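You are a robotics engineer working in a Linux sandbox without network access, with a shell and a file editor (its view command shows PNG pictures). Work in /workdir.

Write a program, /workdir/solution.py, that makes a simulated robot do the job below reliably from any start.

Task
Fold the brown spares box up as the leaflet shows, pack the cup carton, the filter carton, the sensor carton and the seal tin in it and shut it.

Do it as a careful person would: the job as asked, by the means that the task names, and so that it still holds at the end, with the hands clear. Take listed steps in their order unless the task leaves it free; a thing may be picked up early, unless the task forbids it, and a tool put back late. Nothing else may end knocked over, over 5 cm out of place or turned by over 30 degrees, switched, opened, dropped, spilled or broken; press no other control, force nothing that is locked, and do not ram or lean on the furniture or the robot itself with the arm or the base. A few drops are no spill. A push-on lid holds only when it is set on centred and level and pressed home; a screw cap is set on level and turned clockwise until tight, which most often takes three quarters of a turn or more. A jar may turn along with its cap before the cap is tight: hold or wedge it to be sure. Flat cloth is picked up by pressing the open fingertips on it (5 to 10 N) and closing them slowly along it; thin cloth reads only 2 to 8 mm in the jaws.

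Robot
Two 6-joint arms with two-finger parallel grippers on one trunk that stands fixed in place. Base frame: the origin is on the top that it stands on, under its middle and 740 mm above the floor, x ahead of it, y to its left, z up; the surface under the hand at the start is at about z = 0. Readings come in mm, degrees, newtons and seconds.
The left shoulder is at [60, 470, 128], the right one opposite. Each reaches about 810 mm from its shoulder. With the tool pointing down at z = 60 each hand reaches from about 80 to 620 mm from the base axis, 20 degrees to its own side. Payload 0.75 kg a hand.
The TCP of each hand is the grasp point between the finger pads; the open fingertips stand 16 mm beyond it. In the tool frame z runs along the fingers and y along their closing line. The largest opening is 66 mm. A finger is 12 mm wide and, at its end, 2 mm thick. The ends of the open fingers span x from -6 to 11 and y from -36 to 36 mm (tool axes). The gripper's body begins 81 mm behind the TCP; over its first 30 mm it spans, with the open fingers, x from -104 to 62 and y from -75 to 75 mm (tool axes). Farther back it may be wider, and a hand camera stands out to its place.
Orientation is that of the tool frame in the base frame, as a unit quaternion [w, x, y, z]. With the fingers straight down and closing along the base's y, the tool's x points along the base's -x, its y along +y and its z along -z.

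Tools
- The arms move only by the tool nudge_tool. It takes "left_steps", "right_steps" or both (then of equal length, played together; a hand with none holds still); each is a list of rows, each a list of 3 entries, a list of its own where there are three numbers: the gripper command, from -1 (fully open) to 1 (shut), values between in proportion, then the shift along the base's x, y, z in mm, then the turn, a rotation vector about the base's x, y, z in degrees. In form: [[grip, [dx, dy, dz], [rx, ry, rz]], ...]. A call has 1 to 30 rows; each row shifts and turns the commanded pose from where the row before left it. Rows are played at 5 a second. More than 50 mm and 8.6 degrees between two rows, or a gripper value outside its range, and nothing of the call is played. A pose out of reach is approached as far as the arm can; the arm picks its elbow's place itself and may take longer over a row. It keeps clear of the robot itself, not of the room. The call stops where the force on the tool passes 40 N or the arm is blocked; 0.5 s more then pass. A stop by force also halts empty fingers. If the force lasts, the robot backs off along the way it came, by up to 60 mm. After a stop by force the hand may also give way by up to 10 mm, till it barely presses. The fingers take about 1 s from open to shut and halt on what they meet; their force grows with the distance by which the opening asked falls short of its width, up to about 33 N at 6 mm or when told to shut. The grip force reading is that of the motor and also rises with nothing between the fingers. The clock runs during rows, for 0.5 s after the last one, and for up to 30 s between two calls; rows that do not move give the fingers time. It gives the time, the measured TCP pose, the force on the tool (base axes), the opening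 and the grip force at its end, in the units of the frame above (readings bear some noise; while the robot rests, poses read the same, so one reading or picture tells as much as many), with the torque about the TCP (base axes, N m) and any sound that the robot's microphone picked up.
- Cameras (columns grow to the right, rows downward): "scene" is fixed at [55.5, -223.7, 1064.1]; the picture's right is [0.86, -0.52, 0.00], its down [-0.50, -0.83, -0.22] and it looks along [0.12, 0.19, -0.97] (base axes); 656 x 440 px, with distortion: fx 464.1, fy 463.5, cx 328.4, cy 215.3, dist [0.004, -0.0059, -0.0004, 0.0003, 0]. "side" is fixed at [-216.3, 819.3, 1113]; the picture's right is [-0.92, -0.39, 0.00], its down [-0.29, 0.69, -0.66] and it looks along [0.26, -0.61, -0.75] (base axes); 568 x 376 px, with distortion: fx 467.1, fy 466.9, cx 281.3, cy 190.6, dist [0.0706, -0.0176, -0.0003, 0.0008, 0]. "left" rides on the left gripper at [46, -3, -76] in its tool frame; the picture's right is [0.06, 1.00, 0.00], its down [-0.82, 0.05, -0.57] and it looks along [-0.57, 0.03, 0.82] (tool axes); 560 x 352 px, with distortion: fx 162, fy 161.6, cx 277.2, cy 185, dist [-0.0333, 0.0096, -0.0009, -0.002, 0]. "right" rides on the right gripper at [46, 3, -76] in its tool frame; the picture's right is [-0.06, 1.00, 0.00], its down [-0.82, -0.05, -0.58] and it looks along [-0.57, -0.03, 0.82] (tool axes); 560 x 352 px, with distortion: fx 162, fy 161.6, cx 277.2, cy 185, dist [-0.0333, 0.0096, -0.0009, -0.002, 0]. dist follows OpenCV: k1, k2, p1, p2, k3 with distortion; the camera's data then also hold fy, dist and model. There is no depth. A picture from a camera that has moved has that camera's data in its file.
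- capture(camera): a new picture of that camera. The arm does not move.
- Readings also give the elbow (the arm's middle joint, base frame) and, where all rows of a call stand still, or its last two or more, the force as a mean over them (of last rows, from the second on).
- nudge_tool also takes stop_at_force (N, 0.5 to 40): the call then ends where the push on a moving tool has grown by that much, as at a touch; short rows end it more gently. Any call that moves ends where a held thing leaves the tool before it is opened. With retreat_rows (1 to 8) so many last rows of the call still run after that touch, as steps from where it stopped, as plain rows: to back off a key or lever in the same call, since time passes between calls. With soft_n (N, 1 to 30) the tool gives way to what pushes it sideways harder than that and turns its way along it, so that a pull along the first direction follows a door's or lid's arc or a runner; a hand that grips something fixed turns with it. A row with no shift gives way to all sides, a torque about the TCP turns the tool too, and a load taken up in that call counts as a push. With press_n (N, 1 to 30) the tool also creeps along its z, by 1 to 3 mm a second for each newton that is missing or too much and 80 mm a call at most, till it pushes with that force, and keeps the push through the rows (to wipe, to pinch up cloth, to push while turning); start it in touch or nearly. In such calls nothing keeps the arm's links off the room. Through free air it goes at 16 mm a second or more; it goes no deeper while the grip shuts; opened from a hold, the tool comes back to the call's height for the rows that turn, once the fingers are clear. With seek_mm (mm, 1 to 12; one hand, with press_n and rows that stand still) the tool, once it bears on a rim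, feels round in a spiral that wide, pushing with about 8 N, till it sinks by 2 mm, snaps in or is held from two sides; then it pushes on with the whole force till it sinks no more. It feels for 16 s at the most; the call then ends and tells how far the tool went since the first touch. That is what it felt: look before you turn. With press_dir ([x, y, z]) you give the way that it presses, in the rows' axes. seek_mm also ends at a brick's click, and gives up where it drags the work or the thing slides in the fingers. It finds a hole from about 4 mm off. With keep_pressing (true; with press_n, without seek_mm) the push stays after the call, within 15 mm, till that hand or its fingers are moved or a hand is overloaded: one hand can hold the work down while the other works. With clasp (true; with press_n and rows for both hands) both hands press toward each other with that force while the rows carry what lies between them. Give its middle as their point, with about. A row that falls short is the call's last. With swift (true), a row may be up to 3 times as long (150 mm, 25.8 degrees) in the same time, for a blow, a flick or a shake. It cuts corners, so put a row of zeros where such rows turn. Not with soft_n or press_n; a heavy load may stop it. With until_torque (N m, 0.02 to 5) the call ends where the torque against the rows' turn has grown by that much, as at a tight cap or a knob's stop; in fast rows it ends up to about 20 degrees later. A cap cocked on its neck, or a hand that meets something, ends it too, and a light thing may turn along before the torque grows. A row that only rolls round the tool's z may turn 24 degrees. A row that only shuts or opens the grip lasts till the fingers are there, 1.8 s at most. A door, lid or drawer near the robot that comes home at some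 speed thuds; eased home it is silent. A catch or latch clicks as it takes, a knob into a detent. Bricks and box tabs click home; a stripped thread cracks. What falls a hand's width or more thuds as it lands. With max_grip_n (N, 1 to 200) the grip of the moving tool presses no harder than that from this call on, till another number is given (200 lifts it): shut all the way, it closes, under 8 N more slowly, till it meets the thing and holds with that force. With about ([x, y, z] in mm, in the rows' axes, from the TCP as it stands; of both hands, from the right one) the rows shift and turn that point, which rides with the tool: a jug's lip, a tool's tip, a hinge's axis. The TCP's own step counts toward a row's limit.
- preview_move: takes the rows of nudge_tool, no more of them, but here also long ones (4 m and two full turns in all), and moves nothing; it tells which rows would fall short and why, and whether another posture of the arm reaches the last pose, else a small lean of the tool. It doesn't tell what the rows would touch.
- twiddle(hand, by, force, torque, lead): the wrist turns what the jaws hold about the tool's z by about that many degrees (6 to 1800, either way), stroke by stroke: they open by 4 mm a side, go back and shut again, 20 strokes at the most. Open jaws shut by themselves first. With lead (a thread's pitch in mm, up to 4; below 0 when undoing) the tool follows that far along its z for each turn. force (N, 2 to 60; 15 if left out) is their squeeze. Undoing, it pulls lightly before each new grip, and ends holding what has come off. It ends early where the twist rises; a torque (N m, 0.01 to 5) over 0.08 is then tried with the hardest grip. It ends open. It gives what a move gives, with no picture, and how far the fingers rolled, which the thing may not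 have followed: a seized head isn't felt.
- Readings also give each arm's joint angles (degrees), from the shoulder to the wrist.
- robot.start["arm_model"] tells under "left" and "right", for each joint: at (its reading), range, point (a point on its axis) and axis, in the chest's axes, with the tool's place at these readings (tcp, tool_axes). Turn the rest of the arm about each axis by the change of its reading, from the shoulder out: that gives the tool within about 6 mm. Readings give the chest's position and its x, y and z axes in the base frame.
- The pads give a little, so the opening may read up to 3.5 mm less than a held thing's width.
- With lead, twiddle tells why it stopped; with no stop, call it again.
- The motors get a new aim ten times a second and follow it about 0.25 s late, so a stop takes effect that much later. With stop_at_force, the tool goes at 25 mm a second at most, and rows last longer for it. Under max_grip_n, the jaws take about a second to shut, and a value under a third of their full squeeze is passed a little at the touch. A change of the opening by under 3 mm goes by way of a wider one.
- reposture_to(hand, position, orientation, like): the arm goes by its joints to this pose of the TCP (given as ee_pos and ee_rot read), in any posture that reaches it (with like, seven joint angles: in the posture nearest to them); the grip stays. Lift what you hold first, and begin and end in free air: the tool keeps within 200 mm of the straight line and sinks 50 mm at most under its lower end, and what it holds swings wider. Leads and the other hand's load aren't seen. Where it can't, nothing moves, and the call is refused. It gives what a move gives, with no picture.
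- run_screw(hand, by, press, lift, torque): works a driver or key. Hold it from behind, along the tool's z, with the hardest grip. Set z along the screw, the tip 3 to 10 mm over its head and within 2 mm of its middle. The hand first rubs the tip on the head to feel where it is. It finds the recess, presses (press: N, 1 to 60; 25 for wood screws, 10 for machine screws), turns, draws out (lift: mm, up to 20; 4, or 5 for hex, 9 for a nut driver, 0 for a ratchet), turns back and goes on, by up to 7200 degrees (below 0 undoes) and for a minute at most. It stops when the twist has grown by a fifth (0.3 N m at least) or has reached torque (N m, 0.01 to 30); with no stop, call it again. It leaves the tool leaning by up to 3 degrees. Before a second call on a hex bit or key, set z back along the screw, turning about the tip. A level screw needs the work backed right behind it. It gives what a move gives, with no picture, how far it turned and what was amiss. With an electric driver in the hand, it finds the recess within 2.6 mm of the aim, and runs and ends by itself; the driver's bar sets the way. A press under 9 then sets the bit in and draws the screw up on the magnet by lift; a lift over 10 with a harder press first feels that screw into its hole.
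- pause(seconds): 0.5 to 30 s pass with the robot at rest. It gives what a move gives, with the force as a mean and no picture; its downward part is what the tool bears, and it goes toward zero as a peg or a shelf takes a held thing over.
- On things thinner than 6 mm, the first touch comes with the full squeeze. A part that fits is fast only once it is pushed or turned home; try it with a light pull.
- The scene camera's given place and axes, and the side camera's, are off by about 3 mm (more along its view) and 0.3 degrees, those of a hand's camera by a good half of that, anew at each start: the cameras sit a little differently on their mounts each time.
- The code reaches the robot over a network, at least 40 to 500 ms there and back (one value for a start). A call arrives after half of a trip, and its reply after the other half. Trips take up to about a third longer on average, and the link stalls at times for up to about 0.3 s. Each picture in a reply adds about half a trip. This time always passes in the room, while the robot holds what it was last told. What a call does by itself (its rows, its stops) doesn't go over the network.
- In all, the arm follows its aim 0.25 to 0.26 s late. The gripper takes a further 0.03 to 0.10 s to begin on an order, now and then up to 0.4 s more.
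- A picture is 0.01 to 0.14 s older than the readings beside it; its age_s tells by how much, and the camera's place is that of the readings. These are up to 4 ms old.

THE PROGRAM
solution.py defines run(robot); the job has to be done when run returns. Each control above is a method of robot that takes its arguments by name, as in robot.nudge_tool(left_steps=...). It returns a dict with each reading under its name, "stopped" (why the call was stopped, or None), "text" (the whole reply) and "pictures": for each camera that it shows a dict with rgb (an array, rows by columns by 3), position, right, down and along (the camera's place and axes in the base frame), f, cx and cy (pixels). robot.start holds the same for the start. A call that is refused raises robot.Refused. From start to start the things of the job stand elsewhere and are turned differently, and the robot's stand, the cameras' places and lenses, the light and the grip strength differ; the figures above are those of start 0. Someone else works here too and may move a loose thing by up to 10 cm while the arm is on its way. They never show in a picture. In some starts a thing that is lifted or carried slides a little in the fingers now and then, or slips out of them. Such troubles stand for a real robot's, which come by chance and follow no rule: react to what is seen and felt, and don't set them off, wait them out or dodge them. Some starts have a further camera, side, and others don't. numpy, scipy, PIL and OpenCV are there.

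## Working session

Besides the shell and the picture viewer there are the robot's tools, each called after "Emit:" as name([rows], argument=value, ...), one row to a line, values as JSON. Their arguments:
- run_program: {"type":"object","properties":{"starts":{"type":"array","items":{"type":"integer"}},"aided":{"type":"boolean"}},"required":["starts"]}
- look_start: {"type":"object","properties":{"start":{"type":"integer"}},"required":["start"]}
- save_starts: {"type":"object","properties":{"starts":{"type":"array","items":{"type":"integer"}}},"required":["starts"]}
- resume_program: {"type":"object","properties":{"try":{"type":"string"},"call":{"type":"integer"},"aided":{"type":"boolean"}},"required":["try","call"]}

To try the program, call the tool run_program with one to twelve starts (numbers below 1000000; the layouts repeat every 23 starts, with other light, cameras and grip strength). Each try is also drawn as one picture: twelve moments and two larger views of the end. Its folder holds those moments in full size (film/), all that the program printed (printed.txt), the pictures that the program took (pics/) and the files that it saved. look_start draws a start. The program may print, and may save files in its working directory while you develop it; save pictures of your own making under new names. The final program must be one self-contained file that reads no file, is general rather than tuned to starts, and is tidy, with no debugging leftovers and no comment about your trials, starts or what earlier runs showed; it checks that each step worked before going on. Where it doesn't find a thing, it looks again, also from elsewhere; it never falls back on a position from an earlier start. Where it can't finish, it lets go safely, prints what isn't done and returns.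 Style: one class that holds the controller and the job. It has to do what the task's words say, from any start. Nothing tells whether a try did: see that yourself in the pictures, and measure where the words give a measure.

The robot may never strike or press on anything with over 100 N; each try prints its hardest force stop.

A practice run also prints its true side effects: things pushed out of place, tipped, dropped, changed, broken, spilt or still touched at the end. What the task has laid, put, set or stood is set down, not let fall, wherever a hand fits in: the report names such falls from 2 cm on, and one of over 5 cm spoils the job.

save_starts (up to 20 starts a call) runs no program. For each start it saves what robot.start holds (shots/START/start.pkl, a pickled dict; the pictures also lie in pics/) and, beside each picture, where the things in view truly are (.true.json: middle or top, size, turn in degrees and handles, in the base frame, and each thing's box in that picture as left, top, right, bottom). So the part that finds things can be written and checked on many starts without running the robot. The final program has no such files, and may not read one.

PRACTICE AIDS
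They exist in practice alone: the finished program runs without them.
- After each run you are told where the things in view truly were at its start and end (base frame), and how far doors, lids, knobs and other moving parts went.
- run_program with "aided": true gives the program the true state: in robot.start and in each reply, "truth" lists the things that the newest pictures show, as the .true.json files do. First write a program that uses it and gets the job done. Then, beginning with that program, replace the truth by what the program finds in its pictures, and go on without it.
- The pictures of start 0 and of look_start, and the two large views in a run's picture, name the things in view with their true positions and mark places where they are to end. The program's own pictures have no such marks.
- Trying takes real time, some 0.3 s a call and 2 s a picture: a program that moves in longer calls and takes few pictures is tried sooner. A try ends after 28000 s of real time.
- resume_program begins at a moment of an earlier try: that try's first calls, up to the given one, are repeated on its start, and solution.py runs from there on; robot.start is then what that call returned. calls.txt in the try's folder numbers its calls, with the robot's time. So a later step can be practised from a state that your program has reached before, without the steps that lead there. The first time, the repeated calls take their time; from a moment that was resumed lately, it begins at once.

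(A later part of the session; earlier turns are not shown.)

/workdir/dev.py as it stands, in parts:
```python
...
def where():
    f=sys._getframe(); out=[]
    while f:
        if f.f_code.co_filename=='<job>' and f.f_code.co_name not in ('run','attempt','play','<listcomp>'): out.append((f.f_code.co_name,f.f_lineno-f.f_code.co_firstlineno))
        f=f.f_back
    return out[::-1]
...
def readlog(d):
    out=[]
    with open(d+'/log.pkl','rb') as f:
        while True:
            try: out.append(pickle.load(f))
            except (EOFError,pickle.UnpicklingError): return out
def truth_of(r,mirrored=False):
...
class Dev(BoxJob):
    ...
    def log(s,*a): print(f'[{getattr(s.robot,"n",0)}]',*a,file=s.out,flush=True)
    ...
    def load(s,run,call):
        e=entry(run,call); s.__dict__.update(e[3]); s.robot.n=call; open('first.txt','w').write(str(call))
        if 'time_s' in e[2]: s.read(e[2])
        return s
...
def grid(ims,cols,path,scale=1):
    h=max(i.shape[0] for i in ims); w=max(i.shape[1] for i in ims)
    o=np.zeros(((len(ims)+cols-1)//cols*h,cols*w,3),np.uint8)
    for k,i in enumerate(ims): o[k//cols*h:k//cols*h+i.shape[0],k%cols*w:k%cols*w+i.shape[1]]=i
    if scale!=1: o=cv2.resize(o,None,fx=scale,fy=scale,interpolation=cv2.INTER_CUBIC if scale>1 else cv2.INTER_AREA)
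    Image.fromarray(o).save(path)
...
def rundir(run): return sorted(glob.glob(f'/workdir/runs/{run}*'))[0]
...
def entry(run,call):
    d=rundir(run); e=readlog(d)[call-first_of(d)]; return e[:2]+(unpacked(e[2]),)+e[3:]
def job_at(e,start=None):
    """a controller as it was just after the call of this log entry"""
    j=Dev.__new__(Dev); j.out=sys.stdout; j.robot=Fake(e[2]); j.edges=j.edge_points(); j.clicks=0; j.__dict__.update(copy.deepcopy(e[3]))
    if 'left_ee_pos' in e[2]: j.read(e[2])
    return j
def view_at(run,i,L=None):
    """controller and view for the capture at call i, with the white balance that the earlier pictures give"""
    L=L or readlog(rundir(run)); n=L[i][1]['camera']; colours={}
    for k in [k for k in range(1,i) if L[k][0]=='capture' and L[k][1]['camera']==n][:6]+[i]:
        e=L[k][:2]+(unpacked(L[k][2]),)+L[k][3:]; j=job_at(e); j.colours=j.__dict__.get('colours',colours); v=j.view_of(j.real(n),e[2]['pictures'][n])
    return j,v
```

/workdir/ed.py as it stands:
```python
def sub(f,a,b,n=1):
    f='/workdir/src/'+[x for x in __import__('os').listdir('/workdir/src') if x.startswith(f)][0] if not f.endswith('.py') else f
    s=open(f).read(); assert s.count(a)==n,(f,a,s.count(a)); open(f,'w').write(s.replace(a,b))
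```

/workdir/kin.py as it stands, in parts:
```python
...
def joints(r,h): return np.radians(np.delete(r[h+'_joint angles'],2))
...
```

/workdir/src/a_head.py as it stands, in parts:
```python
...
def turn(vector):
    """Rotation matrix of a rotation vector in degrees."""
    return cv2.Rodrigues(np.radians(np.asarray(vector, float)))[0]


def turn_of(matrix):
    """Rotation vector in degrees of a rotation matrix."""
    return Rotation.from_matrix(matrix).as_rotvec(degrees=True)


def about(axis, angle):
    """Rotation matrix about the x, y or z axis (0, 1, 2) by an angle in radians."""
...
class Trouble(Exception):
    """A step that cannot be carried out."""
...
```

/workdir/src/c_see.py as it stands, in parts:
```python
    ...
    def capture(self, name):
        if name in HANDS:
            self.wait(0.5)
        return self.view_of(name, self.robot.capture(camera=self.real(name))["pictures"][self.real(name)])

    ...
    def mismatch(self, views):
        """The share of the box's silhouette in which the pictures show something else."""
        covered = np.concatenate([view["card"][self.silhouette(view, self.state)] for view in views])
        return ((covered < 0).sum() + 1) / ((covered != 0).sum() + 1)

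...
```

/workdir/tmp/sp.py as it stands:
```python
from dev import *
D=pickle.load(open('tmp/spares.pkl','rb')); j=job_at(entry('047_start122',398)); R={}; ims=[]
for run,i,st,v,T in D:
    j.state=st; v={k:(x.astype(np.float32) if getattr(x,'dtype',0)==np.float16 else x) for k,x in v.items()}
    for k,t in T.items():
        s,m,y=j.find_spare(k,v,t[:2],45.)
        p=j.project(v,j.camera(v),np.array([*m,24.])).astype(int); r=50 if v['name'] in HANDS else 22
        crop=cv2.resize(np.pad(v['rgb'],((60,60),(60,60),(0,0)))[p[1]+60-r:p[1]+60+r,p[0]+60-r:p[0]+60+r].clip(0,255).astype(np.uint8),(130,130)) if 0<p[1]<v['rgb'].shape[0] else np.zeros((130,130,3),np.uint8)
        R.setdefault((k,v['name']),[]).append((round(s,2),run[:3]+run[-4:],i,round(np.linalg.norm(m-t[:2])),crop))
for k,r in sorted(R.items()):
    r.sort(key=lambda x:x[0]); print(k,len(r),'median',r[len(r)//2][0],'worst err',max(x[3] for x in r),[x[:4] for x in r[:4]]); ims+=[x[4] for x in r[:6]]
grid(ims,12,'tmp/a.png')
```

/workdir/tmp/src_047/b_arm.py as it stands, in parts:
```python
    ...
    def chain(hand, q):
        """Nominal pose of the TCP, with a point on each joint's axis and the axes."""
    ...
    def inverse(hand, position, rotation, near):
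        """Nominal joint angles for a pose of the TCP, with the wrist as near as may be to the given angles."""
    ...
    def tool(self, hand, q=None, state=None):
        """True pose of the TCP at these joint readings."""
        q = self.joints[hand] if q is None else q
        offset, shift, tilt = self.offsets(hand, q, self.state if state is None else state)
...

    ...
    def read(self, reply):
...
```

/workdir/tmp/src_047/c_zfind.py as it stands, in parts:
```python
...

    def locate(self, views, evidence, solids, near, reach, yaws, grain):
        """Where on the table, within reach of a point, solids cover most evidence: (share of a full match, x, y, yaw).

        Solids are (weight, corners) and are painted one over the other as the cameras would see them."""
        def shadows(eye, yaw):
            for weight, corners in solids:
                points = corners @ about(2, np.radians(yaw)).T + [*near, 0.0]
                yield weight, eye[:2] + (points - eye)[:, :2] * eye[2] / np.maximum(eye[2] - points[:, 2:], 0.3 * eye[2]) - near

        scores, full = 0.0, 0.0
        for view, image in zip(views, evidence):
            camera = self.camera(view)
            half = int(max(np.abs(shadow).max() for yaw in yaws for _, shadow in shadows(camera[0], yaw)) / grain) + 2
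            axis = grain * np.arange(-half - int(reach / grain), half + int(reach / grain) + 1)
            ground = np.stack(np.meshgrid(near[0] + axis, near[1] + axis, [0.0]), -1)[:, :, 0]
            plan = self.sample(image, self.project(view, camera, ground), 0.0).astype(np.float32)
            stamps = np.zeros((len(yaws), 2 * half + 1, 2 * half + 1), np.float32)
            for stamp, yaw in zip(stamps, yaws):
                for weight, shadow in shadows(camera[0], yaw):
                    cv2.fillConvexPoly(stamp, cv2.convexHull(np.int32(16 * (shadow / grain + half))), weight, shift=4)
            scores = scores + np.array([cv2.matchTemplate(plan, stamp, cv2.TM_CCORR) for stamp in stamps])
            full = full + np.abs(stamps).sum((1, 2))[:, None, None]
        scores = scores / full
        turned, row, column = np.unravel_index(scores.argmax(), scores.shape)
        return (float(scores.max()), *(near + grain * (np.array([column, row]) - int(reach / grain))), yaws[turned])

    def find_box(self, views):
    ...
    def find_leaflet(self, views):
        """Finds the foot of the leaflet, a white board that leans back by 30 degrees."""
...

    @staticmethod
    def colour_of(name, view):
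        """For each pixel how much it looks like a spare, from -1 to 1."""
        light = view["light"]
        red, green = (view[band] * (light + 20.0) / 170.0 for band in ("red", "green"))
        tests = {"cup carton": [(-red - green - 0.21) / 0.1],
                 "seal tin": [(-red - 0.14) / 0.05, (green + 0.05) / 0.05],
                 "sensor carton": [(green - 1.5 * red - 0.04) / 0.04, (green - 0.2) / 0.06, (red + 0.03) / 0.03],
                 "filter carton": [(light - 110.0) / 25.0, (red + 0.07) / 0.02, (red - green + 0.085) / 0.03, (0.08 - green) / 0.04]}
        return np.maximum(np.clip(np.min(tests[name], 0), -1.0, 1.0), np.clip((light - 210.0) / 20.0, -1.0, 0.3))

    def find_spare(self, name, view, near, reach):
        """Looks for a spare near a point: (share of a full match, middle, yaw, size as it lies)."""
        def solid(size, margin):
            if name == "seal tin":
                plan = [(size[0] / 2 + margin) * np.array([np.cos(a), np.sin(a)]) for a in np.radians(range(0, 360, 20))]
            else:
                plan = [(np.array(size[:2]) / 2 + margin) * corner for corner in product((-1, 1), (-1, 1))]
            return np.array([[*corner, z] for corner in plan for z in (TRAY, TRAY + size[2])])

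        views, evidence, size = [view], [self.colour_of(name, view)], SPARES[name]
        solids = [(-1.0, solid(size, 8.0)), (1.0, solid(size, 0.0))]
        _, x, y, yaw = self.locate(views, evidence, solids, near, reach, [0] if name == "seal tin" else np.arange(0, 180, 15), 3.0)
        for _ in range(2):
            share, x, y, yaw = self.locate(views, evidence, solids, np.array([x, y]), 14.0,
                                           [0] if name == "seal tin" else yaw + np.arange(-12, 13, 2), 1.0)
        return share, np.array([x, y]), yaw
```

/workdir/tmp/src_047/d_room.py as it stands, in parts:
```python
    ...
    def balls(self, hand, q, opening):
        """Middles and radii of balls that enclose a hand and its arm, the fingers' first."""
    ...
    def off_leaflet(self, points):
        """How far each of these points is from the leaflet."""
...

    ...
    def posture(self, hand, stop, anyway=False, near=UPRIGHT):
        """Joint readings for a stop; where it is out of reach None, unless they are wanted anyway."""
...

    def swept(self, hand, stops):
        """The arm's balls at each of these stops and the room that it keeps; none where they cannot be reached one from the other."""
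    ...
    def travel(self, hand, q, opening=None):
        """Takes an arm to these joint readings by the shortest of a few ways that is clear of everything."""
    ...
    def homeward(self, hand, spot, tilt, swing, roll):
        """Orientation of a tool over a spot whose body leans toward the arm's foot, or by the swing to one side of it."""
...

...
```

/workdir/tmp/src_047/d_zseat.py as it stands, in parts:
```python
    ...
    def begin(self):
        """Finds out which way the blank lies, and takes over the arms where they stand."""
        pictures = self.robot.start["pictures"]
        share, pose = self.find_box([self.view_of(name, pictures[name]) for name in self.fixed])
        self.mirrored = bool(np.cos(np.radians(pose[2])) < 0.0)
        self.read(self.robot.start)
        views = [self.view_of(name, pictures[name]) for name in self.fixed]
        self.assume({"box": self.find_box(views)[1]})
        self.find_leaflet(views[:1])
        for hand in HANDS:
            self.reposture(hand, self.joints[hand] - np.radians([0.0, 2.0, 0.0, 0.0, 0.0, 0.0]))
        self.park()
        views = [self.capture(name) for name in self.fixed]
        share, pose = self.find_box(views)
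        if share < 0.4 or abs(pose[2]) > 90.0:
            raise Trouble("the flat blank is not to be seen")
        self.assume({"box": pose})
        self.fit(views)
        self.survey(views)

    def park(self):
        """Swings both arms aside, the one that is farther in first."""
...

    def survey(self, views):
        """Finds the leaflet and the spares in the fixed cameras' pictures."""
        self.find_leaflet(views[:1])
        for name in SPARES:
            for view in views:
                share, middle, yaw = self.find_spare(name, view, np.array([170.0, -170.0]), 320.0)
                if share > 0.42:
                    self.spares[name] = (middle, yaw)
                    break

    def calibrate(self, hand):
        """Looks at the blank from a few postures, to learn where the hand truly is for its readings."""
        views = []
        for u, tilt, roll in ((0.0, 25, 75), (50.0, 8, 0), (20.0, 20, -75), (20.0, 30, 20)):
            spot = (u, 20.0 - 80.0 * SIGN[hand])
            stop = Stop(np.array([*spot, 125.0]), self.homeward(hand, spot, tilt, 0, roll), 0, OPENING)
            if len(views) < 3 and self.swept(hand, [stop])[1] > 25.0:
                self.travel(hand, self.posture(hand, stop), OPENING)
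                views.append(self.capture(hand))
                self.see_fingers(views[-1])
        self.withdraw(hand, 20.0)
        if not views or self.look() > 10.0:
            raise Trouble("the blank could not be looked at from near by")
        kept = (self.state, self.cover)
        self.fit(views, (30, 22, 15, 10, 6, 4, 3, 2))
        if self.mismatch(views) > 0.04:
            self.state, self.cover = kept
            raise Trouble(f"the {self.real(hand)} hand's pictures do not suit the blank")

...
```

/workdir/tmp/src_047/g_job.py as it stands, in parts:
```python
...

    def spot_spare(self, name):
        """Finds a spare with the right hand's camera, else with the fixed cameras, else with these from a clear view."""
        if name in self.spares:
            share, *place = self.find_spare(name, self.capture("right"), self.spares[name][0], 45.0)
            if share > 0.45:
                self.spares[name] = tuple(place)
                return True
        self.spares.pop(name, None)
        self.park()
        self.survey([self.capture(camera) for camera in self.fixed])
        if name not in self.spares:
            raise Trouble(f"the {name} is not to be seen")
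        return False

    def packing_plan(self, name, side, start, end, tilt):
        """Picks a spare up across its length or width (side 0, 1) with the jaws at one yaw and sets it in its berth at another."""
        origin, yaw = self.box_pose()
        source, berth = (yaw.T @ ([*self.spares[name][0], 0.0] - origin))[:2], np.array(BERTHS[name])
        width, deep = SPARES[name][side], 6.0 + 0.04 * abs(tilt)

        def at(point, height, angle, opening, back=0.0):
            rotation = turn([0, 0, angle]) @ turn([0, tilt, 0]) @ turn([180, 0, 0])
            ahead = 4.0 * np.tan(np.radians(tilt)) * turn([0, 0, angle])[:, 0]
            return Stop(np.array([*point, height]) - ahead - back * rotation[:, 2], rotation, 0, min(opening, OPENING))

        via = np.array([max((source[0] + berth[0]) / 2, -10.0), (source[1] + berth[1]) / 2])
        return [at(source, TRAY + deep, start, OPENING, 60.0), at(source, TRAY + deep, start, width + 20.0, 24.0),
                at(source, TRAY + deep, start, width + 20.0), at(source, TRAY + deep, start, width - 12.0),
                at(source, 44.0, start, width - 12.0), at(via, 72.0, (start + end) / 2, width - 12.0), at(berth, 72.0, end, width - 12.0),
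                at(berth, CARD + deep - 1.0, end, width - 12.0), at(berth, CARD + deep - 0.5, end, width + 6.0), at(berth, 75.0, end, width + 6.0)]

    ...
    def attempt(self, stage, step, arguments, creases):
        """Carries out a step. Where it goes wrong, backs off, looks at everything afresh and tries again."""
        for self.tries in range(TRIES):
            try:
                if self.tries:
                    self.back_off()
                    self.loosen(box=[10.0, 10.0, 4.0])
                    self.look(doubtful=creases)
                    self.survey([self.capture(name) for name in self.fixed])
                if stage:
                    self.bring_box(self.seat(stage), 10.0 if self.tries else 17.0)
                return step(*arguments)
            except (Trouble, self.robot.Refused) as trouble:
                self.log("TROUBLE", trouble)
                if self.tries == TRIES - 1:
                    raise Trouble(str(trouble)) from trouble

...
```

View /workdir/tmp/a.png

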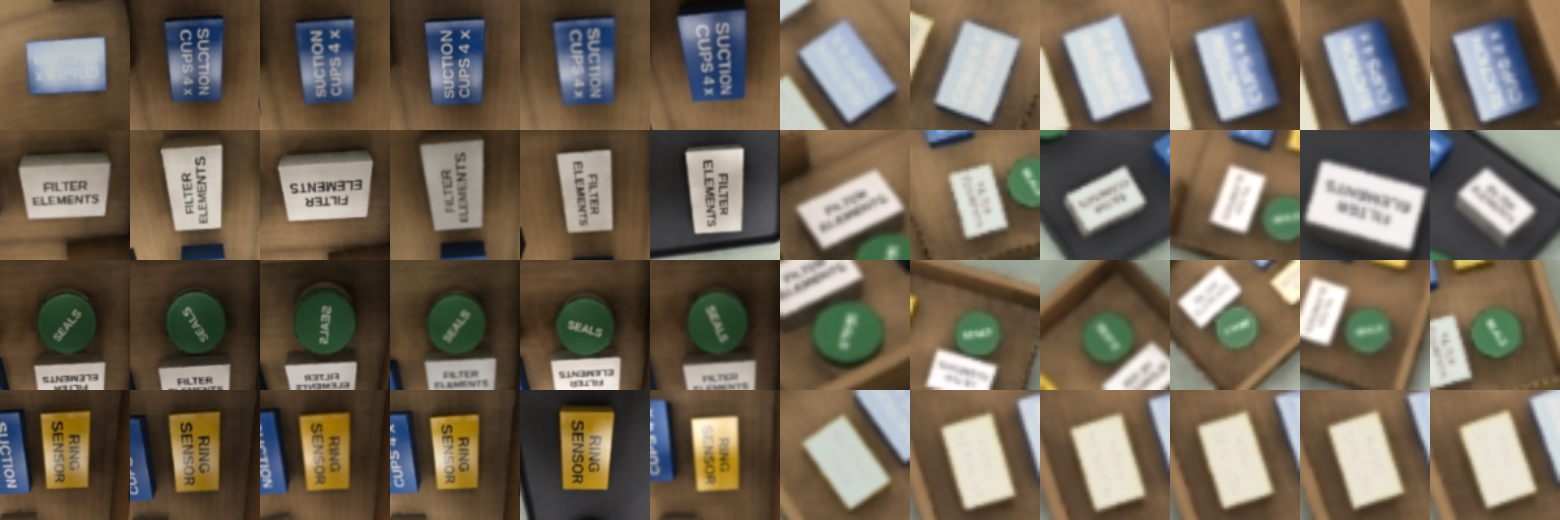

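```bash
cd /workdir; cat > tmp/e.py <<'E'
from ed import sub
s=open('src/c_zfind.py').read()
a=s.index('    @staticmethod\n    def colour_of'); 
s=s[:a]+'''    @staticmethod
    def colour_of(name, view):
        """For each pixel how much it looks like a spare, from -1 to 1. Glare makes any of them pale."""
        light, red, green = view["light"], view["red"], view["green"]
        tests = {"cup carton": [(-red - green - np.interp(light, [90.0, 150.0], [0.45, 0.1])) / 0.06, (light - 25.0) / 10.0],
                 "seal tin": [(-red - 0.16) / 0.06, (green + 0.05) / 0.05, (light - 25.0) / 10.0],
                 "sensor carton": [(green - 1.5 * red - 0.05) / 0.04, (green - np.interp(light, [130.0, 200.0], [0.35, 0.14])) / 0.06, (red + 0.03) / 0.03],
                 "filter carton": [(light - 100.0) / 25.0, (red + 0.07) / 0.02, (red - green + 0.085) / 0.03, (0.09 - green) / 0.04]}
        unlike_table = np.max([(light - 205.0) / 10.0, (0.03 - green) / 0.02, (red + 0.005) / 0.015], 0)
        pale = np.min([(light - 150.0) / 20.0, (0.12 - red - 0.3 * green) / 0.03, unlike_table], 0)
        return np.maximum(np.clip(np.min(tests[name], 0), -1.0, 1.0), np.clip(pale, -1.0, 0.3))

    def find_spare(self, name, view, near, reach, taken):
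        """Looks for a spare near a point, but not at places that are taken: (share of a full match, middle, yaw)."""
        def solid(size, margin):
            if name == "seal tin":
                plan = [(size[0] / 2 + margin) * np.array([np.cos(a), np.sin(a)]) for a in np.radians(range(0, 360, 20))]
            else:
                plan = [(np.array(size[:2]) / 2 + margin) * corner for corner in product((-1, 1), (-1, 1))]
            return np.array([[*corner, z] for corner in plan for z in (TRAY, TRAY + size[2])])

        views, evidence, size = [view], [self.colour_of(name, view)], SPARES[name]
        solids = [(-1.0, solid(size, 8.0)), (1.0, solid(size, 0.0))]
        _, x, y, yaw = self.locate(views, evidence, solids, near, reach, [0] if name == "seal tin" else np.arange(0, 180, 15), 3.0, taken)
        for _ in range(2):
            share, x, y, yaw = self.locate(views, evidence, solids, np.array([x, y]), 14.0,
                                           [0] if name == "seal tin" else yaw + np.arange(-12, 13, 2), 1.0, taken)
        return share, np.array([x, y]), yaw
'''
open('src/c_zfind.py','w').write(s)
sub('c_zfind','near, reach, yaws, grain):','near, reach, yaws, grain, taken=()):')
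sub('c_zfind','''        turned, row, column = np.unravel_index(scores.argmax(), scores.shape)
        return (float(scores.max()), *(near + grain * (np.array([column, row]) - int(reach / grain))), yaws[turned])
''','''        places = ground[half:-half, half:-half, :2]
        for place in taken:
            scores[:, np.linalg.norm(places - place, axis=2) < 25.0] = -1.0
        turned, row, column = np.unravel_index(scores.argmax(), scores.shape)
        return (float(scores.max()), *places[row, column], yaws[turned])
''')
s=open('src/d_zseat.py').read()
a=s.index('    def survey(self'); b=s.index('    def calibrate(self')
s=s[:a]+'''    def survey(self, views):
        """Finds the spares all over the table, those that show clearly first."""
        found = {}
        for least, view, name in product((0.68, 0.45), views, SPARES):
            if name not in found:
                share, *place = self.find_spare(name, view, np.array([170.0, -170.0]), 320.0, [middle for middle, _ in found.values()])
                if share > least:
                    found[name] = tuple(place)
        self.spares.update(found)

'''+s[b:]
open('src/d_zseat.py','w').write(s)
sub('d_zseat','''        self.fit(views)
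        self.survey(views)
''','''        self.fit(views)
        self.find_leaflet(views[:1])
        self.survey(views)
''')
s=open('src/g_job.py').read()
a=s.index('    def spot_spare(self'); b=s.index('    def packing_plan(self')
s=s[:a]+'''    def spot_spare(self, name):
        """Finds a spare afresh. Gives whether the right hand's camera saw it where it was expected, so that no search was needed."""
        expected = self.spares.pop(name, None)
        if expected:
            share, *place = self.find_spare(name, self.capture("right"), expected[0], 45.0, [middle for middle, _ in self.spares.values()])
            if share > 0.45:
                self.spares[name] = tuple(place)
                return True
        self.park()
        self.survey([self.capture(camera) for camera in self.fixed])
        for spot, roll in product([(0.0, -230.0), (0.0, -40.0)], (0, 90, -90)):
            stop = Stop(np.array([*spot, 170.0]), self.homeward("right", spot, 10, 0, roll), 0, OPENING)
            if name not in self.spares and self.swept("right", [stop])[1] > 15.0:
                self.travel("right", self.posture("right", stop), OPENING)
                self.survey([self.capture("right")])
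        if name not in self.spares:
            raise Trouble(f"the {name} is not to be seen")
        return False

'''+s[b:]
open('src/g_job.py','w').write(s)
sub('g_job','''                    self.survey([self.capture(name) for name in self.fixed])
''','''                    self.survey([self.capture(name) for name in self.fixed])
''')
E
python3 -c "import sys; sys.path.insert(0,'.'); exec(open('tmp/e.py').read())"
sed -i 's/t\[:2\],45.)/t[:2],45.,[])/' tmp/sp.py
cat >> tmp/sp.py <<'E'
F={}
for run,i,st,v,T in D[::3]:
    j.state=st; v={k:(x.astype(np.float32) if getattr(x,'dtype',0)==np.float16 else x) for k,x in v.items()}
    e=entry(run,i); ALL=[np.array(t['centre'][:2])*[1,-1 if e[3]['mirrored'] else 1] for t in e[2].get('truth',[]) if t['name'] in SPARES]
    for k in SPARES:
        s,m,y=j.find_spare(k,v,np.array([170.,-170.]),320.,ALL); F.setdefault((k,v['name']),[]).append((round(s,2),run[:3]+run[-4:],i,m.round().tolist()))
for k,r in sorted(F.items()): r.sort(reverse=True); print('false',k,r[:3])
E
python3 -c "import sys; sys.path.insert(0,'.'); exec(open('tmp/sp.py').read())"
```

```text
('cup carton', 'right') 43 median 0.84 worst err 9 [(0.42, '047t119', 410, 0), (0.43, '046t102', 352, 2), (0.5, '046t113', 436, 9), (0.52, '047t121', 418, 2)]
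('cup carton', 'scene') 37 median 0.89 worst err 13 [(0.51, '046t108', 459, 1), (0.51, '046t111', 453, 4), (0.57, '046t105', 554, 3), (0.62, '046t108', 516, 1)]
('filter carton', 'right') 37 median 0.87 worst err 10 [(0.67, '047t115', 445, 4), (0.69, '047t118', 470, 3), (0.72, '046t103', 436, 4), (0.76, '046t103', 422, 6)]
('filter carton', 'scene') 37 median 0.88 worst err 12 [(0.63, '046t102', 417, 9), (0.79, '046t102', 5, 7), (0.8, '046t104', 464, 7), (0.85, '046t101', 5, 5)]
('seal tin', 'right') 36 median 0.84 worst err 11 [(0.71, '047t121', 474, 8), (0.73, '047t112', 456, 1), (0.74, '046t109', 461, 5), (0.75, '046t107', 448, 5)]
('seal tin', 'scene') 37 median 0.85 worst err 12 [(0.66, '046t102', 417, 4), (0.66, '046t109', 464, 4), (0.68, '046t103', 476, 4), (0.68, '046t107', 455, 9)]
('sensor carton', 'right') 36 median 0.91 worst err 9 [(0.58, '046t102', 392, 4), (0.63, '046t113', 477, 9), (0.73, '047t108', 452, 0), (0.73, '047t116', 484, 9)]
('sensor carton', 'scene') 37 median 0.87 worst err 12 [(0.47, '046t105', 554, 3), (0.49, '046t109', 464, 5), (0.54, '046t108', 516, 0), (0.54, '046t108', 589, 0)]
false ('cup carton', 'right') [(0.42, '046t109', 425, [253.0, 18.0]), (0.4, '047t119', 471, [404.0, 1.0]), (0.39, '046t113', 422, [296.0, -233.0])]
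false ('cup carton', 'scene') [(0.55, '046t104', 464, [-11.0, -83.0]), (0.55, '046t104', 5, [-19.0, -86.0]), (0.51, '047t108', 5, [132.0, -242.0])]
false ('filter carton', 'right') [(0.71, '046t109', 447, [411.0, 3.0]), (0.68, '046t113', 481, [471.0, -40.0]), (0.64, '047t118', 452, [454.0, -83.0])]
false ('filter carton', 'scene') [(0.57, '046t102', 5, [423.0, -69.0]), (0.55, '047t112', 5, [391.0, -22.0]), (0.55, '046t104', 464, [-18.0, -82.0])]
false ('seal tin', 'right') [(0.43, '046t105', 493, [273.0, -215.0]), (0.4, '046t113', 458, [167.0, -239.0]), (0.36, '046t107', 412, [171.0, -289.0])]
false ('seal tin', 'scene') [(0.31, '047t112', 5, [186.0, -219.0]), (0.28, '046t104', 5, [454.0, 46.0]), (0.26, '047t114', 5, [432.0, -72.0])]
false ('sensor carton', 'right') [(0.52, '046t111', 450, [263.0, -17.0]), (0.47, '047t116', 502, [256.0, -16.0]), (0.43, '047t119', 471, [255.0, -21.0])]
false ('sensor carton', 'scene') [(0.53, '047t108', 5, [168.0, -318.0]), (0.53, '046t108', 5, [168.0, -318.0]), (0.47, '047t112', 5, [281.0, -209.0])]
```

```bash
cd /workdir; cat > tmp/e.py <<'E'
from ed import sub
sub('c_zfind','(light - 150.0) / 20.0, (0.12','(light - 115.0) / 20.0, (0.12')
sub('c_zfind','grain, taken=()):','grain, allowed=None):')
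sub('c_zfind','''        for place in taken:
            scores[:, np.linalg.norm(places - place, axis=2) < 25.0] = -1.0
''','''        if allowed:
            scores[:, ~allowed(places)] = -1.0
''')
sub('c_zfind','''    def find_spare(self, name, view, near, reach, taken):
        """Looks for a spare near a point, but not at places that are taken: (share of a full match, middle, yaw)."""
''','''    def find_spare(self, name, view, near, reach, least):
        """Looks for a spare near a point, apart from the others and the leaflet. Notes it if it has this share of a full match."""
        def allowed(places):
            gaps = [np.linalg.norm(places - middle, axis=2) for other, (middle, _) in self.spares.items() if other != name]
            gaps.append(self.off_leaflet(places.reshape(-1, 2) @ np.eye(2, 3)).reshape(places.shape[:2]))
            return np.min(gaps, 0) > 25.0

''')
sub('c_zfind','3.0, taken)','3.0, allowed)')
sub('c_zfind','''1.0, taken)
        return share, np.array([x, y]), yaw
''','''1.0, allowed)
        self.log("  look for", name, view["name"], round(share, 2), round(x), round(y))
        if share > least:
            self.spares[name] = (np.array([x, y]), yaw)
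        return share > least
''')
s=open('src/d_zseat.py').read()
a=s.index('    def survey(self'); b=s.index('    def calibrate(self')
s=s[:a]+'''    def survey(self, views, names=SPARES, least=0.66):
        """Looks for spares all over the table, in one picture after the other."""
        for name in names:
            any(self.find_spare(name, view, np.array([170.0, -170.0]), 320.0, least) for view in views)

'''+s[b:]
open('src/d_zseat.py','w').write(s)
s=open('src/g_job.py').read()
a=s.index('    def spot_spare(self'); b=s.index('    def packing_plan(self')
s=s[:a]+'''    def spot_spare(self, name):
        """Finds a spare afresh. Gives whether the right hand's camera saw it where it was expected, so that no search was needed."""
        expected = self.spares.pop(name, None)
        if expected and self.find_spare(name, self.capture("right"), expected[0], 45.0, 0.4):
            return True
        self.park()
        views = [self.capture(camera) for camera in self.fixed]
        self.survey(views)
        for spot, roll in product([(0.0, -230.0), (0.0, -40.0)], (0, 90, -90)):
            stop = Stop(np.array([*spot, 170.0]), self.homeward("right", spot, 10, 0, roll), 0, OPENING)
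            if name not in self.spares and self.swept("right", [stop])[1] > 15.0:
                self.travel("right", self.posture("right", stop), OPENING)
                views.append(self.capture("right"))
                self.survey(views[-1:], [name])
        for least in (0.55, 0.42):
            self.survey(views, {name} - set(self.spares), least)
        if name not in self.spares:
            raise Trouble(f"the {name} is not to be seen")
        return False

'''+s[b:]
open('src/g_job.py','w').write(s)
E
python3 -c "import sys; sys.path.insert(0,'.'); exec(open('tmp/e.py').read())"
cat > tmp/sp.py <<'E'
from dev import *
D=pickle.load(open('tmp/spares.pkl','rb')); j=job_at(entry('047_start122',398)); R={}; j.leaflet=None
j.log=lambda *a: setattr(j,'said',a)
for run,i,st,v,T in D:
    j.state=st; v={k:(x.astype(np.float32) if getattr(x,'dtype',0)==np.float16 else x) for k,x in v.items()}
    for k,t in T.items():
        j.spares={}; j.find_spare(k,v,t[:2],45.,0); s=j.said[3]; m=j.spares[k][0]
        R.setdefault((k,v['name']),[]).append((round(s,2),run[:3]+run[-4:],i,round(np.linalg.norm(m-t[:2]))))
for k,r in sorted(R.items()):
    r.sort(key=lambda x:x[0]); print(k,len(r),'median',r[len(r)//2][0],'worst err',max(x[3] for x in r),[x[:4] for x in r[:4]])
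E
python3 -c "import sys; sys.path.insert(0,'.'); exec(open('tmp/sp.py').read())"; python3 show.py 047_start120 33 38; grep -A1 "slide" runs/047_start120/out.txt | head -4 | cut -c1-200;  sed -n '/STEP 2/,/STEP 4/p' runs/047_start117/out.txt | grep "peck\|TROU\|done" | head -30 | cut -c1-100
```

```text
('cup carton', 'right') 43 median 0.85 worst err 9 [(0.53, '046t102', 352, 2), (0.54, '047t119', 410, 1), (0.57, '046t113', 436, 9), (0.59, '047t121', 418, 3)]
('cup carton', 'scene') 37 median 0.89 worst err 13 [(0.54, '046t111', 453, 3), (0.55, '046t108', 459, 2), (0.62, '046t105', 554, 3), (0.64, '046t102', 417, 8)]
('filter carton', 'right') 37 median 0.87 worst err 10 [(0.68, '047t115', 445, 4), (0.7, '047t118', 470, 3), (0.73, '046t103', 436, 4), (0.76, '046t103', 422, 6)]
('filter carton', 'scene') 37 median 0.88 worst err 12 [(0.63, '046t102', 417, 9), (0.79, '046t102', 5, 7), (0.81, '046t104', 464, 7), (0.85, '046t101', 5, 5)]
('seal tin', 'right') 36 median 0.84 worst err 11 [(0.7, '047t121', 474, 8), (0.72, '047t112', 456, 1), (0.73, '046t109', 461, 5), (0.74, '046t107', 448, 4)]
('seal tin', 'scene') 37 median 0.85 worst err 12 [(0.65, '046t109', 464, 4), (0.66, '046t102', 417, 4), (0.67, '046t103', 476, 4), (0.67, '046t107', 455, 9)]
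('sensor carton', 'right') 36 median 0.91 worst err 9 [(0.58, '046t102', 392, 4), (0.64, '046t113', 477, 9), (0.73, '047t108', 452, 0), (0.73, '047t116', 484, 9)]
('sensor carton', 'scene') 37 median 0.87 worst err 12 [(0.49, '046t105', 554, 3), (0.49, '046t109', 464, 5), (0.54, '046t108', 516, 0), (0.54, '046t108', 589, 0)]
33 bring_box5.slide_blank15.hold5 l [61.6 159.1 6.] err[2 -1 2] F[0 -2 37] w0.0 box[174 127 20 0]
34 _box5.slide_blank15.hold3.travel35 r [31.1 -160.7 63.] err[2 1 1] F[3 2 6] w0.2 box[174 127 20 0]
35 bring_box5.slide_blank15.hold4 r [40.9 -148.1 13.2] err[1 2 1] F[-10 -10 1] w0.2 box[174 127 20 0]
36 bring_box5.slide_blank15.hold5 r [40. -149. 5.2] err[0 1 1] F[14 16 17] w0.2 box[174 127 20 0]
37 ring_box5.slide_blank20.move_both6 l [40.8 171.9 6.6] err[-19 12 2] F[6 -7 0] w0.2 r [43.4 -137.8 6.3] err[3 12 2] F[-6 -9 0] w0.2 box[177 122 18 0] STOP
38 back_off7.let_go5 l [40.4 173.7 15.] err[0 2 0] F[1 0 -9] w0.0 box[177 122 18 0]
[30] slide 18.0 [array([ 60. , 160. ,   4.5]), array([  40. , -150. ,    4.5])]
[37] STOP stopped in row 4 (right hand): the force on the tool passed its limit at 40 N (the readings are from after the [('bring_box', 5), ('slide_blank', 20), ('move_both', 6)]
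[37] TROUBLE stopped in row 4 (right hand): the force on the tool passed its limit at 40 N (the readings are from after the stop); the commanded pose is now the measured one
--
[58]   peck [92.3 95.9  3. ] 4.0 65.6
[60]   peck [100.4  95.    2.9] 3.0 52.7
[62]   peck [96.8 95.3  2.6] 3.0 57.9
[64]   peck [100.  96.   3.] 3.0 50.9
[66]   peck [96.2 95.   3.2] 3.0 58.7
[68]   peck [100.7  96.2   3. ] 3.0 47.9
[70]   peck [100.   95.2   2.8] 3.0 52.0
[72]   peck [94.4 95.9  3. ] 3.0 61.7
[74]   peck [101.3  95.7   3. ] 3.0 47.7
[75] TROUBLE the finger did not find the slit beside the ear
[98]   peck [93.2 96.2  3.8] 4.0 65.6
[100]   peck [99.3 95.1  3. ] 3.8 55.1
[102]   peck [98.1 96.2  1. ] 3.8 57.6
[125]   done s+ 85/84
[132]   peck [-94.2  96.5   3.6] 4.0 65.2
[134]   peck [-98.7  96.2   3.5] 3.6 56.0
[136]   peck [-97.3  96.5   3.6] 3.6 58.1
[138]   peck [-100.6   96.8    0.8] 3.6 52.6
[167]   done s- 88/85
```

```bash
cd /workdir; cat > tmp/a.py <<'E'
import re,glob,numpy as np
S=[]
for f in sorted(glob.glob('runs/04[67]_*/out.txt')):
    seq=[]
    for l in open(f):
        if 'peck' in l:
            v=[float(x) for x in re.findall(r'-?\d+\.?\d*',l[l.index('peck'):])]; seq.append(v)
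        elif seq:
            ok='TROUBLE' not in l
            print(f[5:8]+f[14:17],'+' if seq[0][0]>0 else '-',' '.join(f'{abs(v[0]):.1f}' for v in seq[1:]),'ok' if ok else 'MISS',end=' | '); seq=[]
    print()
E
python3 tmp/a.py
```

```text
046101 + 98.7 ok | 046101 - 99.4 ok | 
046102 + 100.1 ok | 046102 - 98.9 ok | 
046103 + 99.3 ok | 046103 - 98.5 98.2 100.3 ok | 
046104 + 99.0 ok | 046104 - 98.0 98.5 100.5 ok | 
046105 + 99.6 ok | 046105 - 99.6 ok | 
046106 + 98.7 ok | 046106 - 99.3 96.8 100.4 ok | 
046107 + 100.7 97.6 99.1 ok | 046107 - 99.1 ok | 
046108 + 99.1 ok | 046108 - 99.2 ok | 
046109 + 99.0 ok | 046109 - 99.3 ok | 
046110 + 98.7 ok | 046110 - 98.0 96.7 100.6 ok | 
046111 + 97.9 99.1 ok | 046111 - 100.1 ok | 
046113 + 99.3 ok | 046113 - 98.2 97.2 101.6 95.0 102.9 98.3 95.6 103.2 MISS | 046113 - 99.5 ok | 
047108 + 99.2 ok | 047108 - 98.0 98.9 ok | 
047112 + 100.0 97.6 99.4 ok | 047112 - 99.5 ok | 

047115 + 99.2 ok | 047115 - 99.2 ok | 
047116 + 99.7 ok | 047116 - 99.2 ok | 
047117 + 100.4 96.8 100.0 96.2 100.7 100.0 94.4 101.3 MISS | 047117 + 99.3 98.1 ok | 047117 - 98.7 97.3 100.6 ok | 
047118 + 98.4 ok | 047118 - 97.3 96.9 100.5 97.3 100.5 100.6 95.2 102.9 MISS | 047118 - 99.2 ok | 
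047119 + 99.9 ok | 047119 - 98.9 ok | 
047120 + 99.5 98.4 ok | 047120 - 99.2 ok | 
047121 + 98.3 ok | 047121 - 97.9 98.3 100.4 ok | 
047122 + 98.5 ok | 047122 - 97.7 97.1 100.3 ok | 
```

```bash
cd /workdir; cat > tmp/e.py <<'E'
from ed import sub
sub('e_fold','''        for count, u in enumerate(99.0 + np.array([0.0, -1.3, 1.3, -2.6, 2.6, 0.0, -3.9, 3.9, 0.0])):
''','''        places = np.arange(95.0, 104.0, 0.2)
        odds = np.exp(-np.square((places - 99.4) / 2.2))
        for count in range(10):
''')
sub('e_fold','''            opening = np.clip(opening + 2.0 * (s * tip[0] - u), 48.0, OPENING)
''','''            odds *= 1.0 - 0.95 * np.exp(-np.square((places - s * tip[0]) / 0.9))
            opening = np.clip(opening + 2.0 * (s * tip[0] - places[odds.argmax()]), 46.0, OPENING)
''')
sub('d_zseat','self.mismatch(views) > 0.04:','self.mismatch(views) > 0.04 + 0.02 * self.tries:')
E
python3 -c "import sys; sys.path.insert(0,'.'); exec(open('tmp/e.py').read())"
cat > events.py <<'E'
"""python3 events.py RUN : things that moved by themselves, and where the spares ended in the box"""
import sys; from dev import *
for run in sorted(glob.glob(f'runs/{sys.argv[1]}_*')):
    L=readlog(run); line=run[-3:]; last={}; end={}
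    for i,e in enumerate(L):
        T={t['name']:t for t in e[2].get('truth',[])}
        for k in list(SPARES)+['spares tray','leaflet']:
            if k in T:
                c=np.array(T[k]['centre']); held=any(n=='pack' and l>18 for n,l in e[4])
                if k in last and np.linalg.norm(c-last[k])>6 and not held and not(e[3] and k in e[3]['packed']): line+=f" [{i} {k} {(c-last[k]).round()} {e[4][:2]}]"
                last[k]=c
                if e[3] and k in e[3]['packed'] and k not in end and 'brown spares box' in T:
                    m=e[3]['mirrored']; b=truth_of(e[2],m)['box']; p=about(2,-np.radians(b[2]))@(c*[1,-1 if m else 1,1]-[b[0],b[1],0]); end[k]=(p[:2]-BERTHS[k]).round().astype(int).tolist()
    print(line,list(end.values()))
E
python3 events.py 046; python3 events.py 047
```

```text
101 [[8, -2]]
102 [336 leaflet [17.  3.  0.] [('pack', 11), ('travel', 35)]] [[1, -1], [1, -3], [1, -2], [1, -3]]
103 [[-1, -3], [-1, -8], [1, 0], [-2, -3]]
104 [[-2, -2], [-3, -4], [2, -2], [0, -4]]
105 [[-6, -4], [-1, -2], [0, 0], [-2, 3]]
106 [[2, -3]]
107 [[-3, -1], [-1, -3], [-4, 2], [-6, -2]]
108 [[0, -4], [-3, -4], [-2, -6], [-3, -2]]
109 [[-3, -8], [-3, -3], [-8, -1], [-4, 3]]
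110 []
111 [[1, -1], [-2, -2], [5, 1], [-2, -1]]
113 [[-1, -1], [0, -2], [2, 0], [-3, -3]]
108 [[4, -3], [-4, -5], [-6, 4], [-5, -2]]
112 [[0, -4], [5, -4], [-1, 2], [-3, 1]]
114 []
115 [[-5, -3], [-1, -3], [-9, 1], [-5, 0]]
116 [[2, 1], [-2, 5], [0, 1], [2, -6]]
117 [[-7, -4], [-1, -4], [-5, -2], [-4, -5]]
118 [[-6, -1], [-4, -3], [4, 2], [-2, 0]]
119 [[1, -1], [-5, -2], [-7, -2], [-3, -3]]
120 [379 filter carton [-27.  13.   0.] [('pack', 11), ('travel', 35)]] [[-6, 0], [0, -3], [-2, -2], [-1, -3]]
121 [[-1, -1], [-5, 2], [-3, 0], [-3, 4]]
122 []
123 []
```

```bash
cd /workdir; cat > tmp/a.py <<'E'
from dev import *
for run,c in (('046_start102',336),('047_start120',379)):
    L=readlog(rundir(run))
    for i in range(c-3,c+3):
        e=L[i]; j=job_at(e); T={t['name']:t for t in e[2].get('truth',[])}
        print(i,e[0],e[4][:3],[round((j.off_leaflet(b[0])-b[1]).min()) for b in [j.balls(h,j.joints[h],j.width[h]) for h in HANDS]],j.tool('right')[0],[(k,T[k]['centre'],T[k]['yaw']) for k in ('leaflet','filter carton') if k in T])
L=readlog(rundir('046_start102'))
for i in range(330,338):
    if L[i][0]=='nudge_tool' and L[i-1][3]:
        j=job_at(L[i-1]); h='right' if 'right_steps' in L[i][1] else 'left'; q=j.order[h]; p,R=j.chain(h,q)[:2]; out=[]
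        for g,d,r in L[i][1][h+'_steps']:
            p=p+d; R=turn(r)@R; q=j.inverse(h,p,R,q); b=j.balls(h,q,33*(1-g)); out.append(round((j.off_leaflet(b[0])-b[1]).min()))
        print(i,h,out)
print(j.leaflet[0])
E
python3 -c "import sys; sys.path.insert(0,'.'); exec(open('tmp/a.py').read())"
```

```text
333 nudge_tool [('pack', 10), ('let_go', 5), ('move', 4)] [670, 196] [229.7   9.1  31.8] [('filter carton', [164.0, -227.0, 14.0], 131.0)]
334 nudge_tool [('pack', 10), ('let_go', 6), ('move', 4)] [670, 199] [234.1  -6.5  82.7] [('filter carton', [164.0, -227.0, 14.0], 131.0)]
335 nudge_tool [('pack', 11), ('travel', 35)] [671, 110] [ 241.  -234.7  103.4] [('filter carton', [164.0, -227.0, 14.0], 131.0)]
336 nudge_tool [('pack', 11), ('travel', 35)] [671, 74] [ 230.3 -283.    84.8] [('leaflet', [509.0, 110.0, 133.0], -87.0), ('filter carton', [164.0, -227.0, 14.0], 131.0)]
337 pause [('pack', 13), ('spot_spare', 3), ('capture', 2)] [671, 74] [ 230.2 -283.2   84.7] [('leaflet', [509.0, 110.0, 133.0], -87.0), ('filter carton', [164.0, -227.0, 14.0], 131.0)]
338 capture [('pack', 13), ('spot_spare', 3), ('capture', 3)] [671, 74] [ 230.2 -283.2   84.7] [('leaflet', [509.0, 110.0, 133.0], -87.0), ('filter carton', [164.0, -227.0, 14.0], 131.0)]
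376 nudge_tool [('pack', 2), ('withdraw', 2), ('travel', 35)] [226, 240] [174.   10.6  20.7] [('filter carton', [254.0, 247.0, 14.0], -95.0)]
377 nudge_tool [('pack', 10), ('let_go', 5), ('move', 4)] [226, 243] [172.4  11.6  28.9] [('filter carton', [254.0, 247.0, 14.0], -95.0)]
378 nudge_tool [('pack', 10), ('let_go', 6), ('move', 4)] [226, 278] [180.3  -3.7  83.3] [('filter carton', [254.0, 247.0, 14.0], -95.0)]
379 nudge_tool [('pack', 11), ('travel', 35)] [226, 395] [ 250.6 -337.4   84. ] [('filter carton', [227.0, 260.0, 14.0], -96.0)]
380 pause [('pack', 13), ('spot_spare', 3), ('capture', 2)] [226, 395] [ 249.6 -338.8   83.7] [('filter carton', [227.0, 260.0, 14.0], -96.0)]
381 capture [('pack', 13), ('spot_spare', 3), ('capture', 3)] [226, 395] [ 249.6 -338.8   83.7] [('filter carton', [227.0, 260.0, 14.0], -96.0)]
332 left [481, 493, 496, 501, 505, 513, 523, 536, 550, 565, 583, 596, 610, 626, 643, 662, 681, 702, 689, 679]
333 right [196, 196, 196, 196, 197, 197, 197, 197, 197, 197, 198, 198]
334 right [198, 200, 201]
335 right [202, 203, 205, 206, 206, 207, 208, 208, 209, 210, 211, 212, 213, 208, 200, 193, 186, 180, 174, 169, 164, 160, 155, 150, 145, 140, 135, 128, 120, 112]
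336 right [74, 71, 68, 66, 64, 62, 62]
[ 506. -287.    0.]
```

```bash
cd /workdir; cat > tmp/a.py <<'E'
from dev import *
for run in sorted(glob.glob('runs/04[67]_*')):
    L=readlog(run); T=[(i,t) for i,e in enumerate(L) for t in e[2].get('truth',[]) if t['name']=='leaflet']
    lf=L[20][3]['leaflet']; mid=lf[0]+lf[1]@[0,152,0] if lf else None
    ch=[(i,t['centre'][:2],t['yaw']) for (i0,t0),(i,t) in zip([(0,{'centre':0})]+T,T) if t0['centre']!=t['centre']]
    print(run[5:8]+run[-4:],mid,lf and round(turn_of(lf[1]@turn([-60,0,0]))[2]),ch[:3], [i0 for (i0,t0),(i,t) in zip(T,T[1:]) if t0['centre']!=t['centre']][:2])
L=readlog(rundir('046_start102')); e=entry('046_start102',5); j,v=view_at('',4 if L[4][1].get('camera')=='scene' else 5,L); print(j.find_leaflet([v]),j.leaflet[0])
ev=(v["light"] > 110.0) * np.where(v["brown"] > 0.14, -0.3, np.clip((v["red"] + 0.01) / 0.02, -1.0, 1.0))
grid([v['rgb'].clip(0,255).astype(np.uint8),np.repeat(((ev+1)*127).astype(np.uint8)[...,None],3,2)],2,'tmp/a.png')
E
python3 -c "import sys; sys.path.insert(0,'.'); exec(open('tmp/a.py').read())"
```

```text
046t101 [454.9 120.2 131.6] -75 [(0, [470.0, 126.0], -74.0)] []
046t102 [ 515.3 -362.4  131.6] -173 [(0, [492.0, 107.0], -85.0), (336, [509.0, 110.0], -87.0)] [208]
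046t103 [457.2 113.1 131.6] -85 [(0, [469.0, 114.0], -85.0), (67, [470.0, 113.0], -85.0)] [47]
046t104 [468.8 149.9 131.6] -98 [(0, [477.0, 147.0], -98.0)] []
046t105 [464.4 125.3 131.6] -105 [(0, [483.0, 123.0], -105.0)] []
046t106 [478.9 149.2 131.6] -75 [(0, [491.0, 154.0], -75.0)] []
046t107 [-178.   130.5  131.6] 90 [(482, [-193.0, -136.0], 91.0)] []
046t108 [469.5  81.5 131.6] -90 [(0, [492.0, 79.0], -90.0)] []
046t109 [450.8 178.6 131.6] -82 [(0, [464.0, 181.0], -82.0)] []
046t110 [466.1 116.1 131.6] -99 [(0, [476.0, 113.0], -99.0)] []
046t111 [-154.   161.7  131.6] 91 [(483, [-172.0, -159.0], 89.0)] []
046t113 [477.1 149.1 131.6] -77 [(0, [488.0, 150.0], -77.0)] []
047t108 [469.5  81.5 131.6] -90 [(0, [492.0, 79.0], -90.0)] []
047t112 [481.6 150.6 131.6] -99 [(0, [494.0, 149.0], -99.0)] []
047t114 [477.7 123.1 131.6] -85 [(0, [490.0, 124.0], -85.0)] []
047t115 [472.   76.5 131.6] -90 [(0, [486.0, 77.0], -90.0)] []
047t116 [460.2  77.2 131.6] -73 [(0, [471.0, 80.0], -73.0)] []
047t117 [-171.7  162.6  131.6] 85 [(547, [-184.0, -165.0], 95.0)] []
047t118 [473.8 106.8 131.6] -78 [(0, [486.0, 111.0], -78.0)] []
047t119 [454.   32.5 131.6] -90 [(3, [468.0, 33.0], -91.0)] []
047t120 [-171.8  117.8  131.6] 86 [(484, [-189.0, -118.0], 95.0)] []
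047t121 [463.1 152.9 131.6] -84 [(0, [473.0, 155.0], -84.0)] []
047t122 [-151.5  109.2  131.6] 88 [] []
047t123 [475.5  88.7 131.6] -91 [(0, [488.0, 87.0], -91.0)] []
0.6476511359214783 [393.5 106.    0. ]
```

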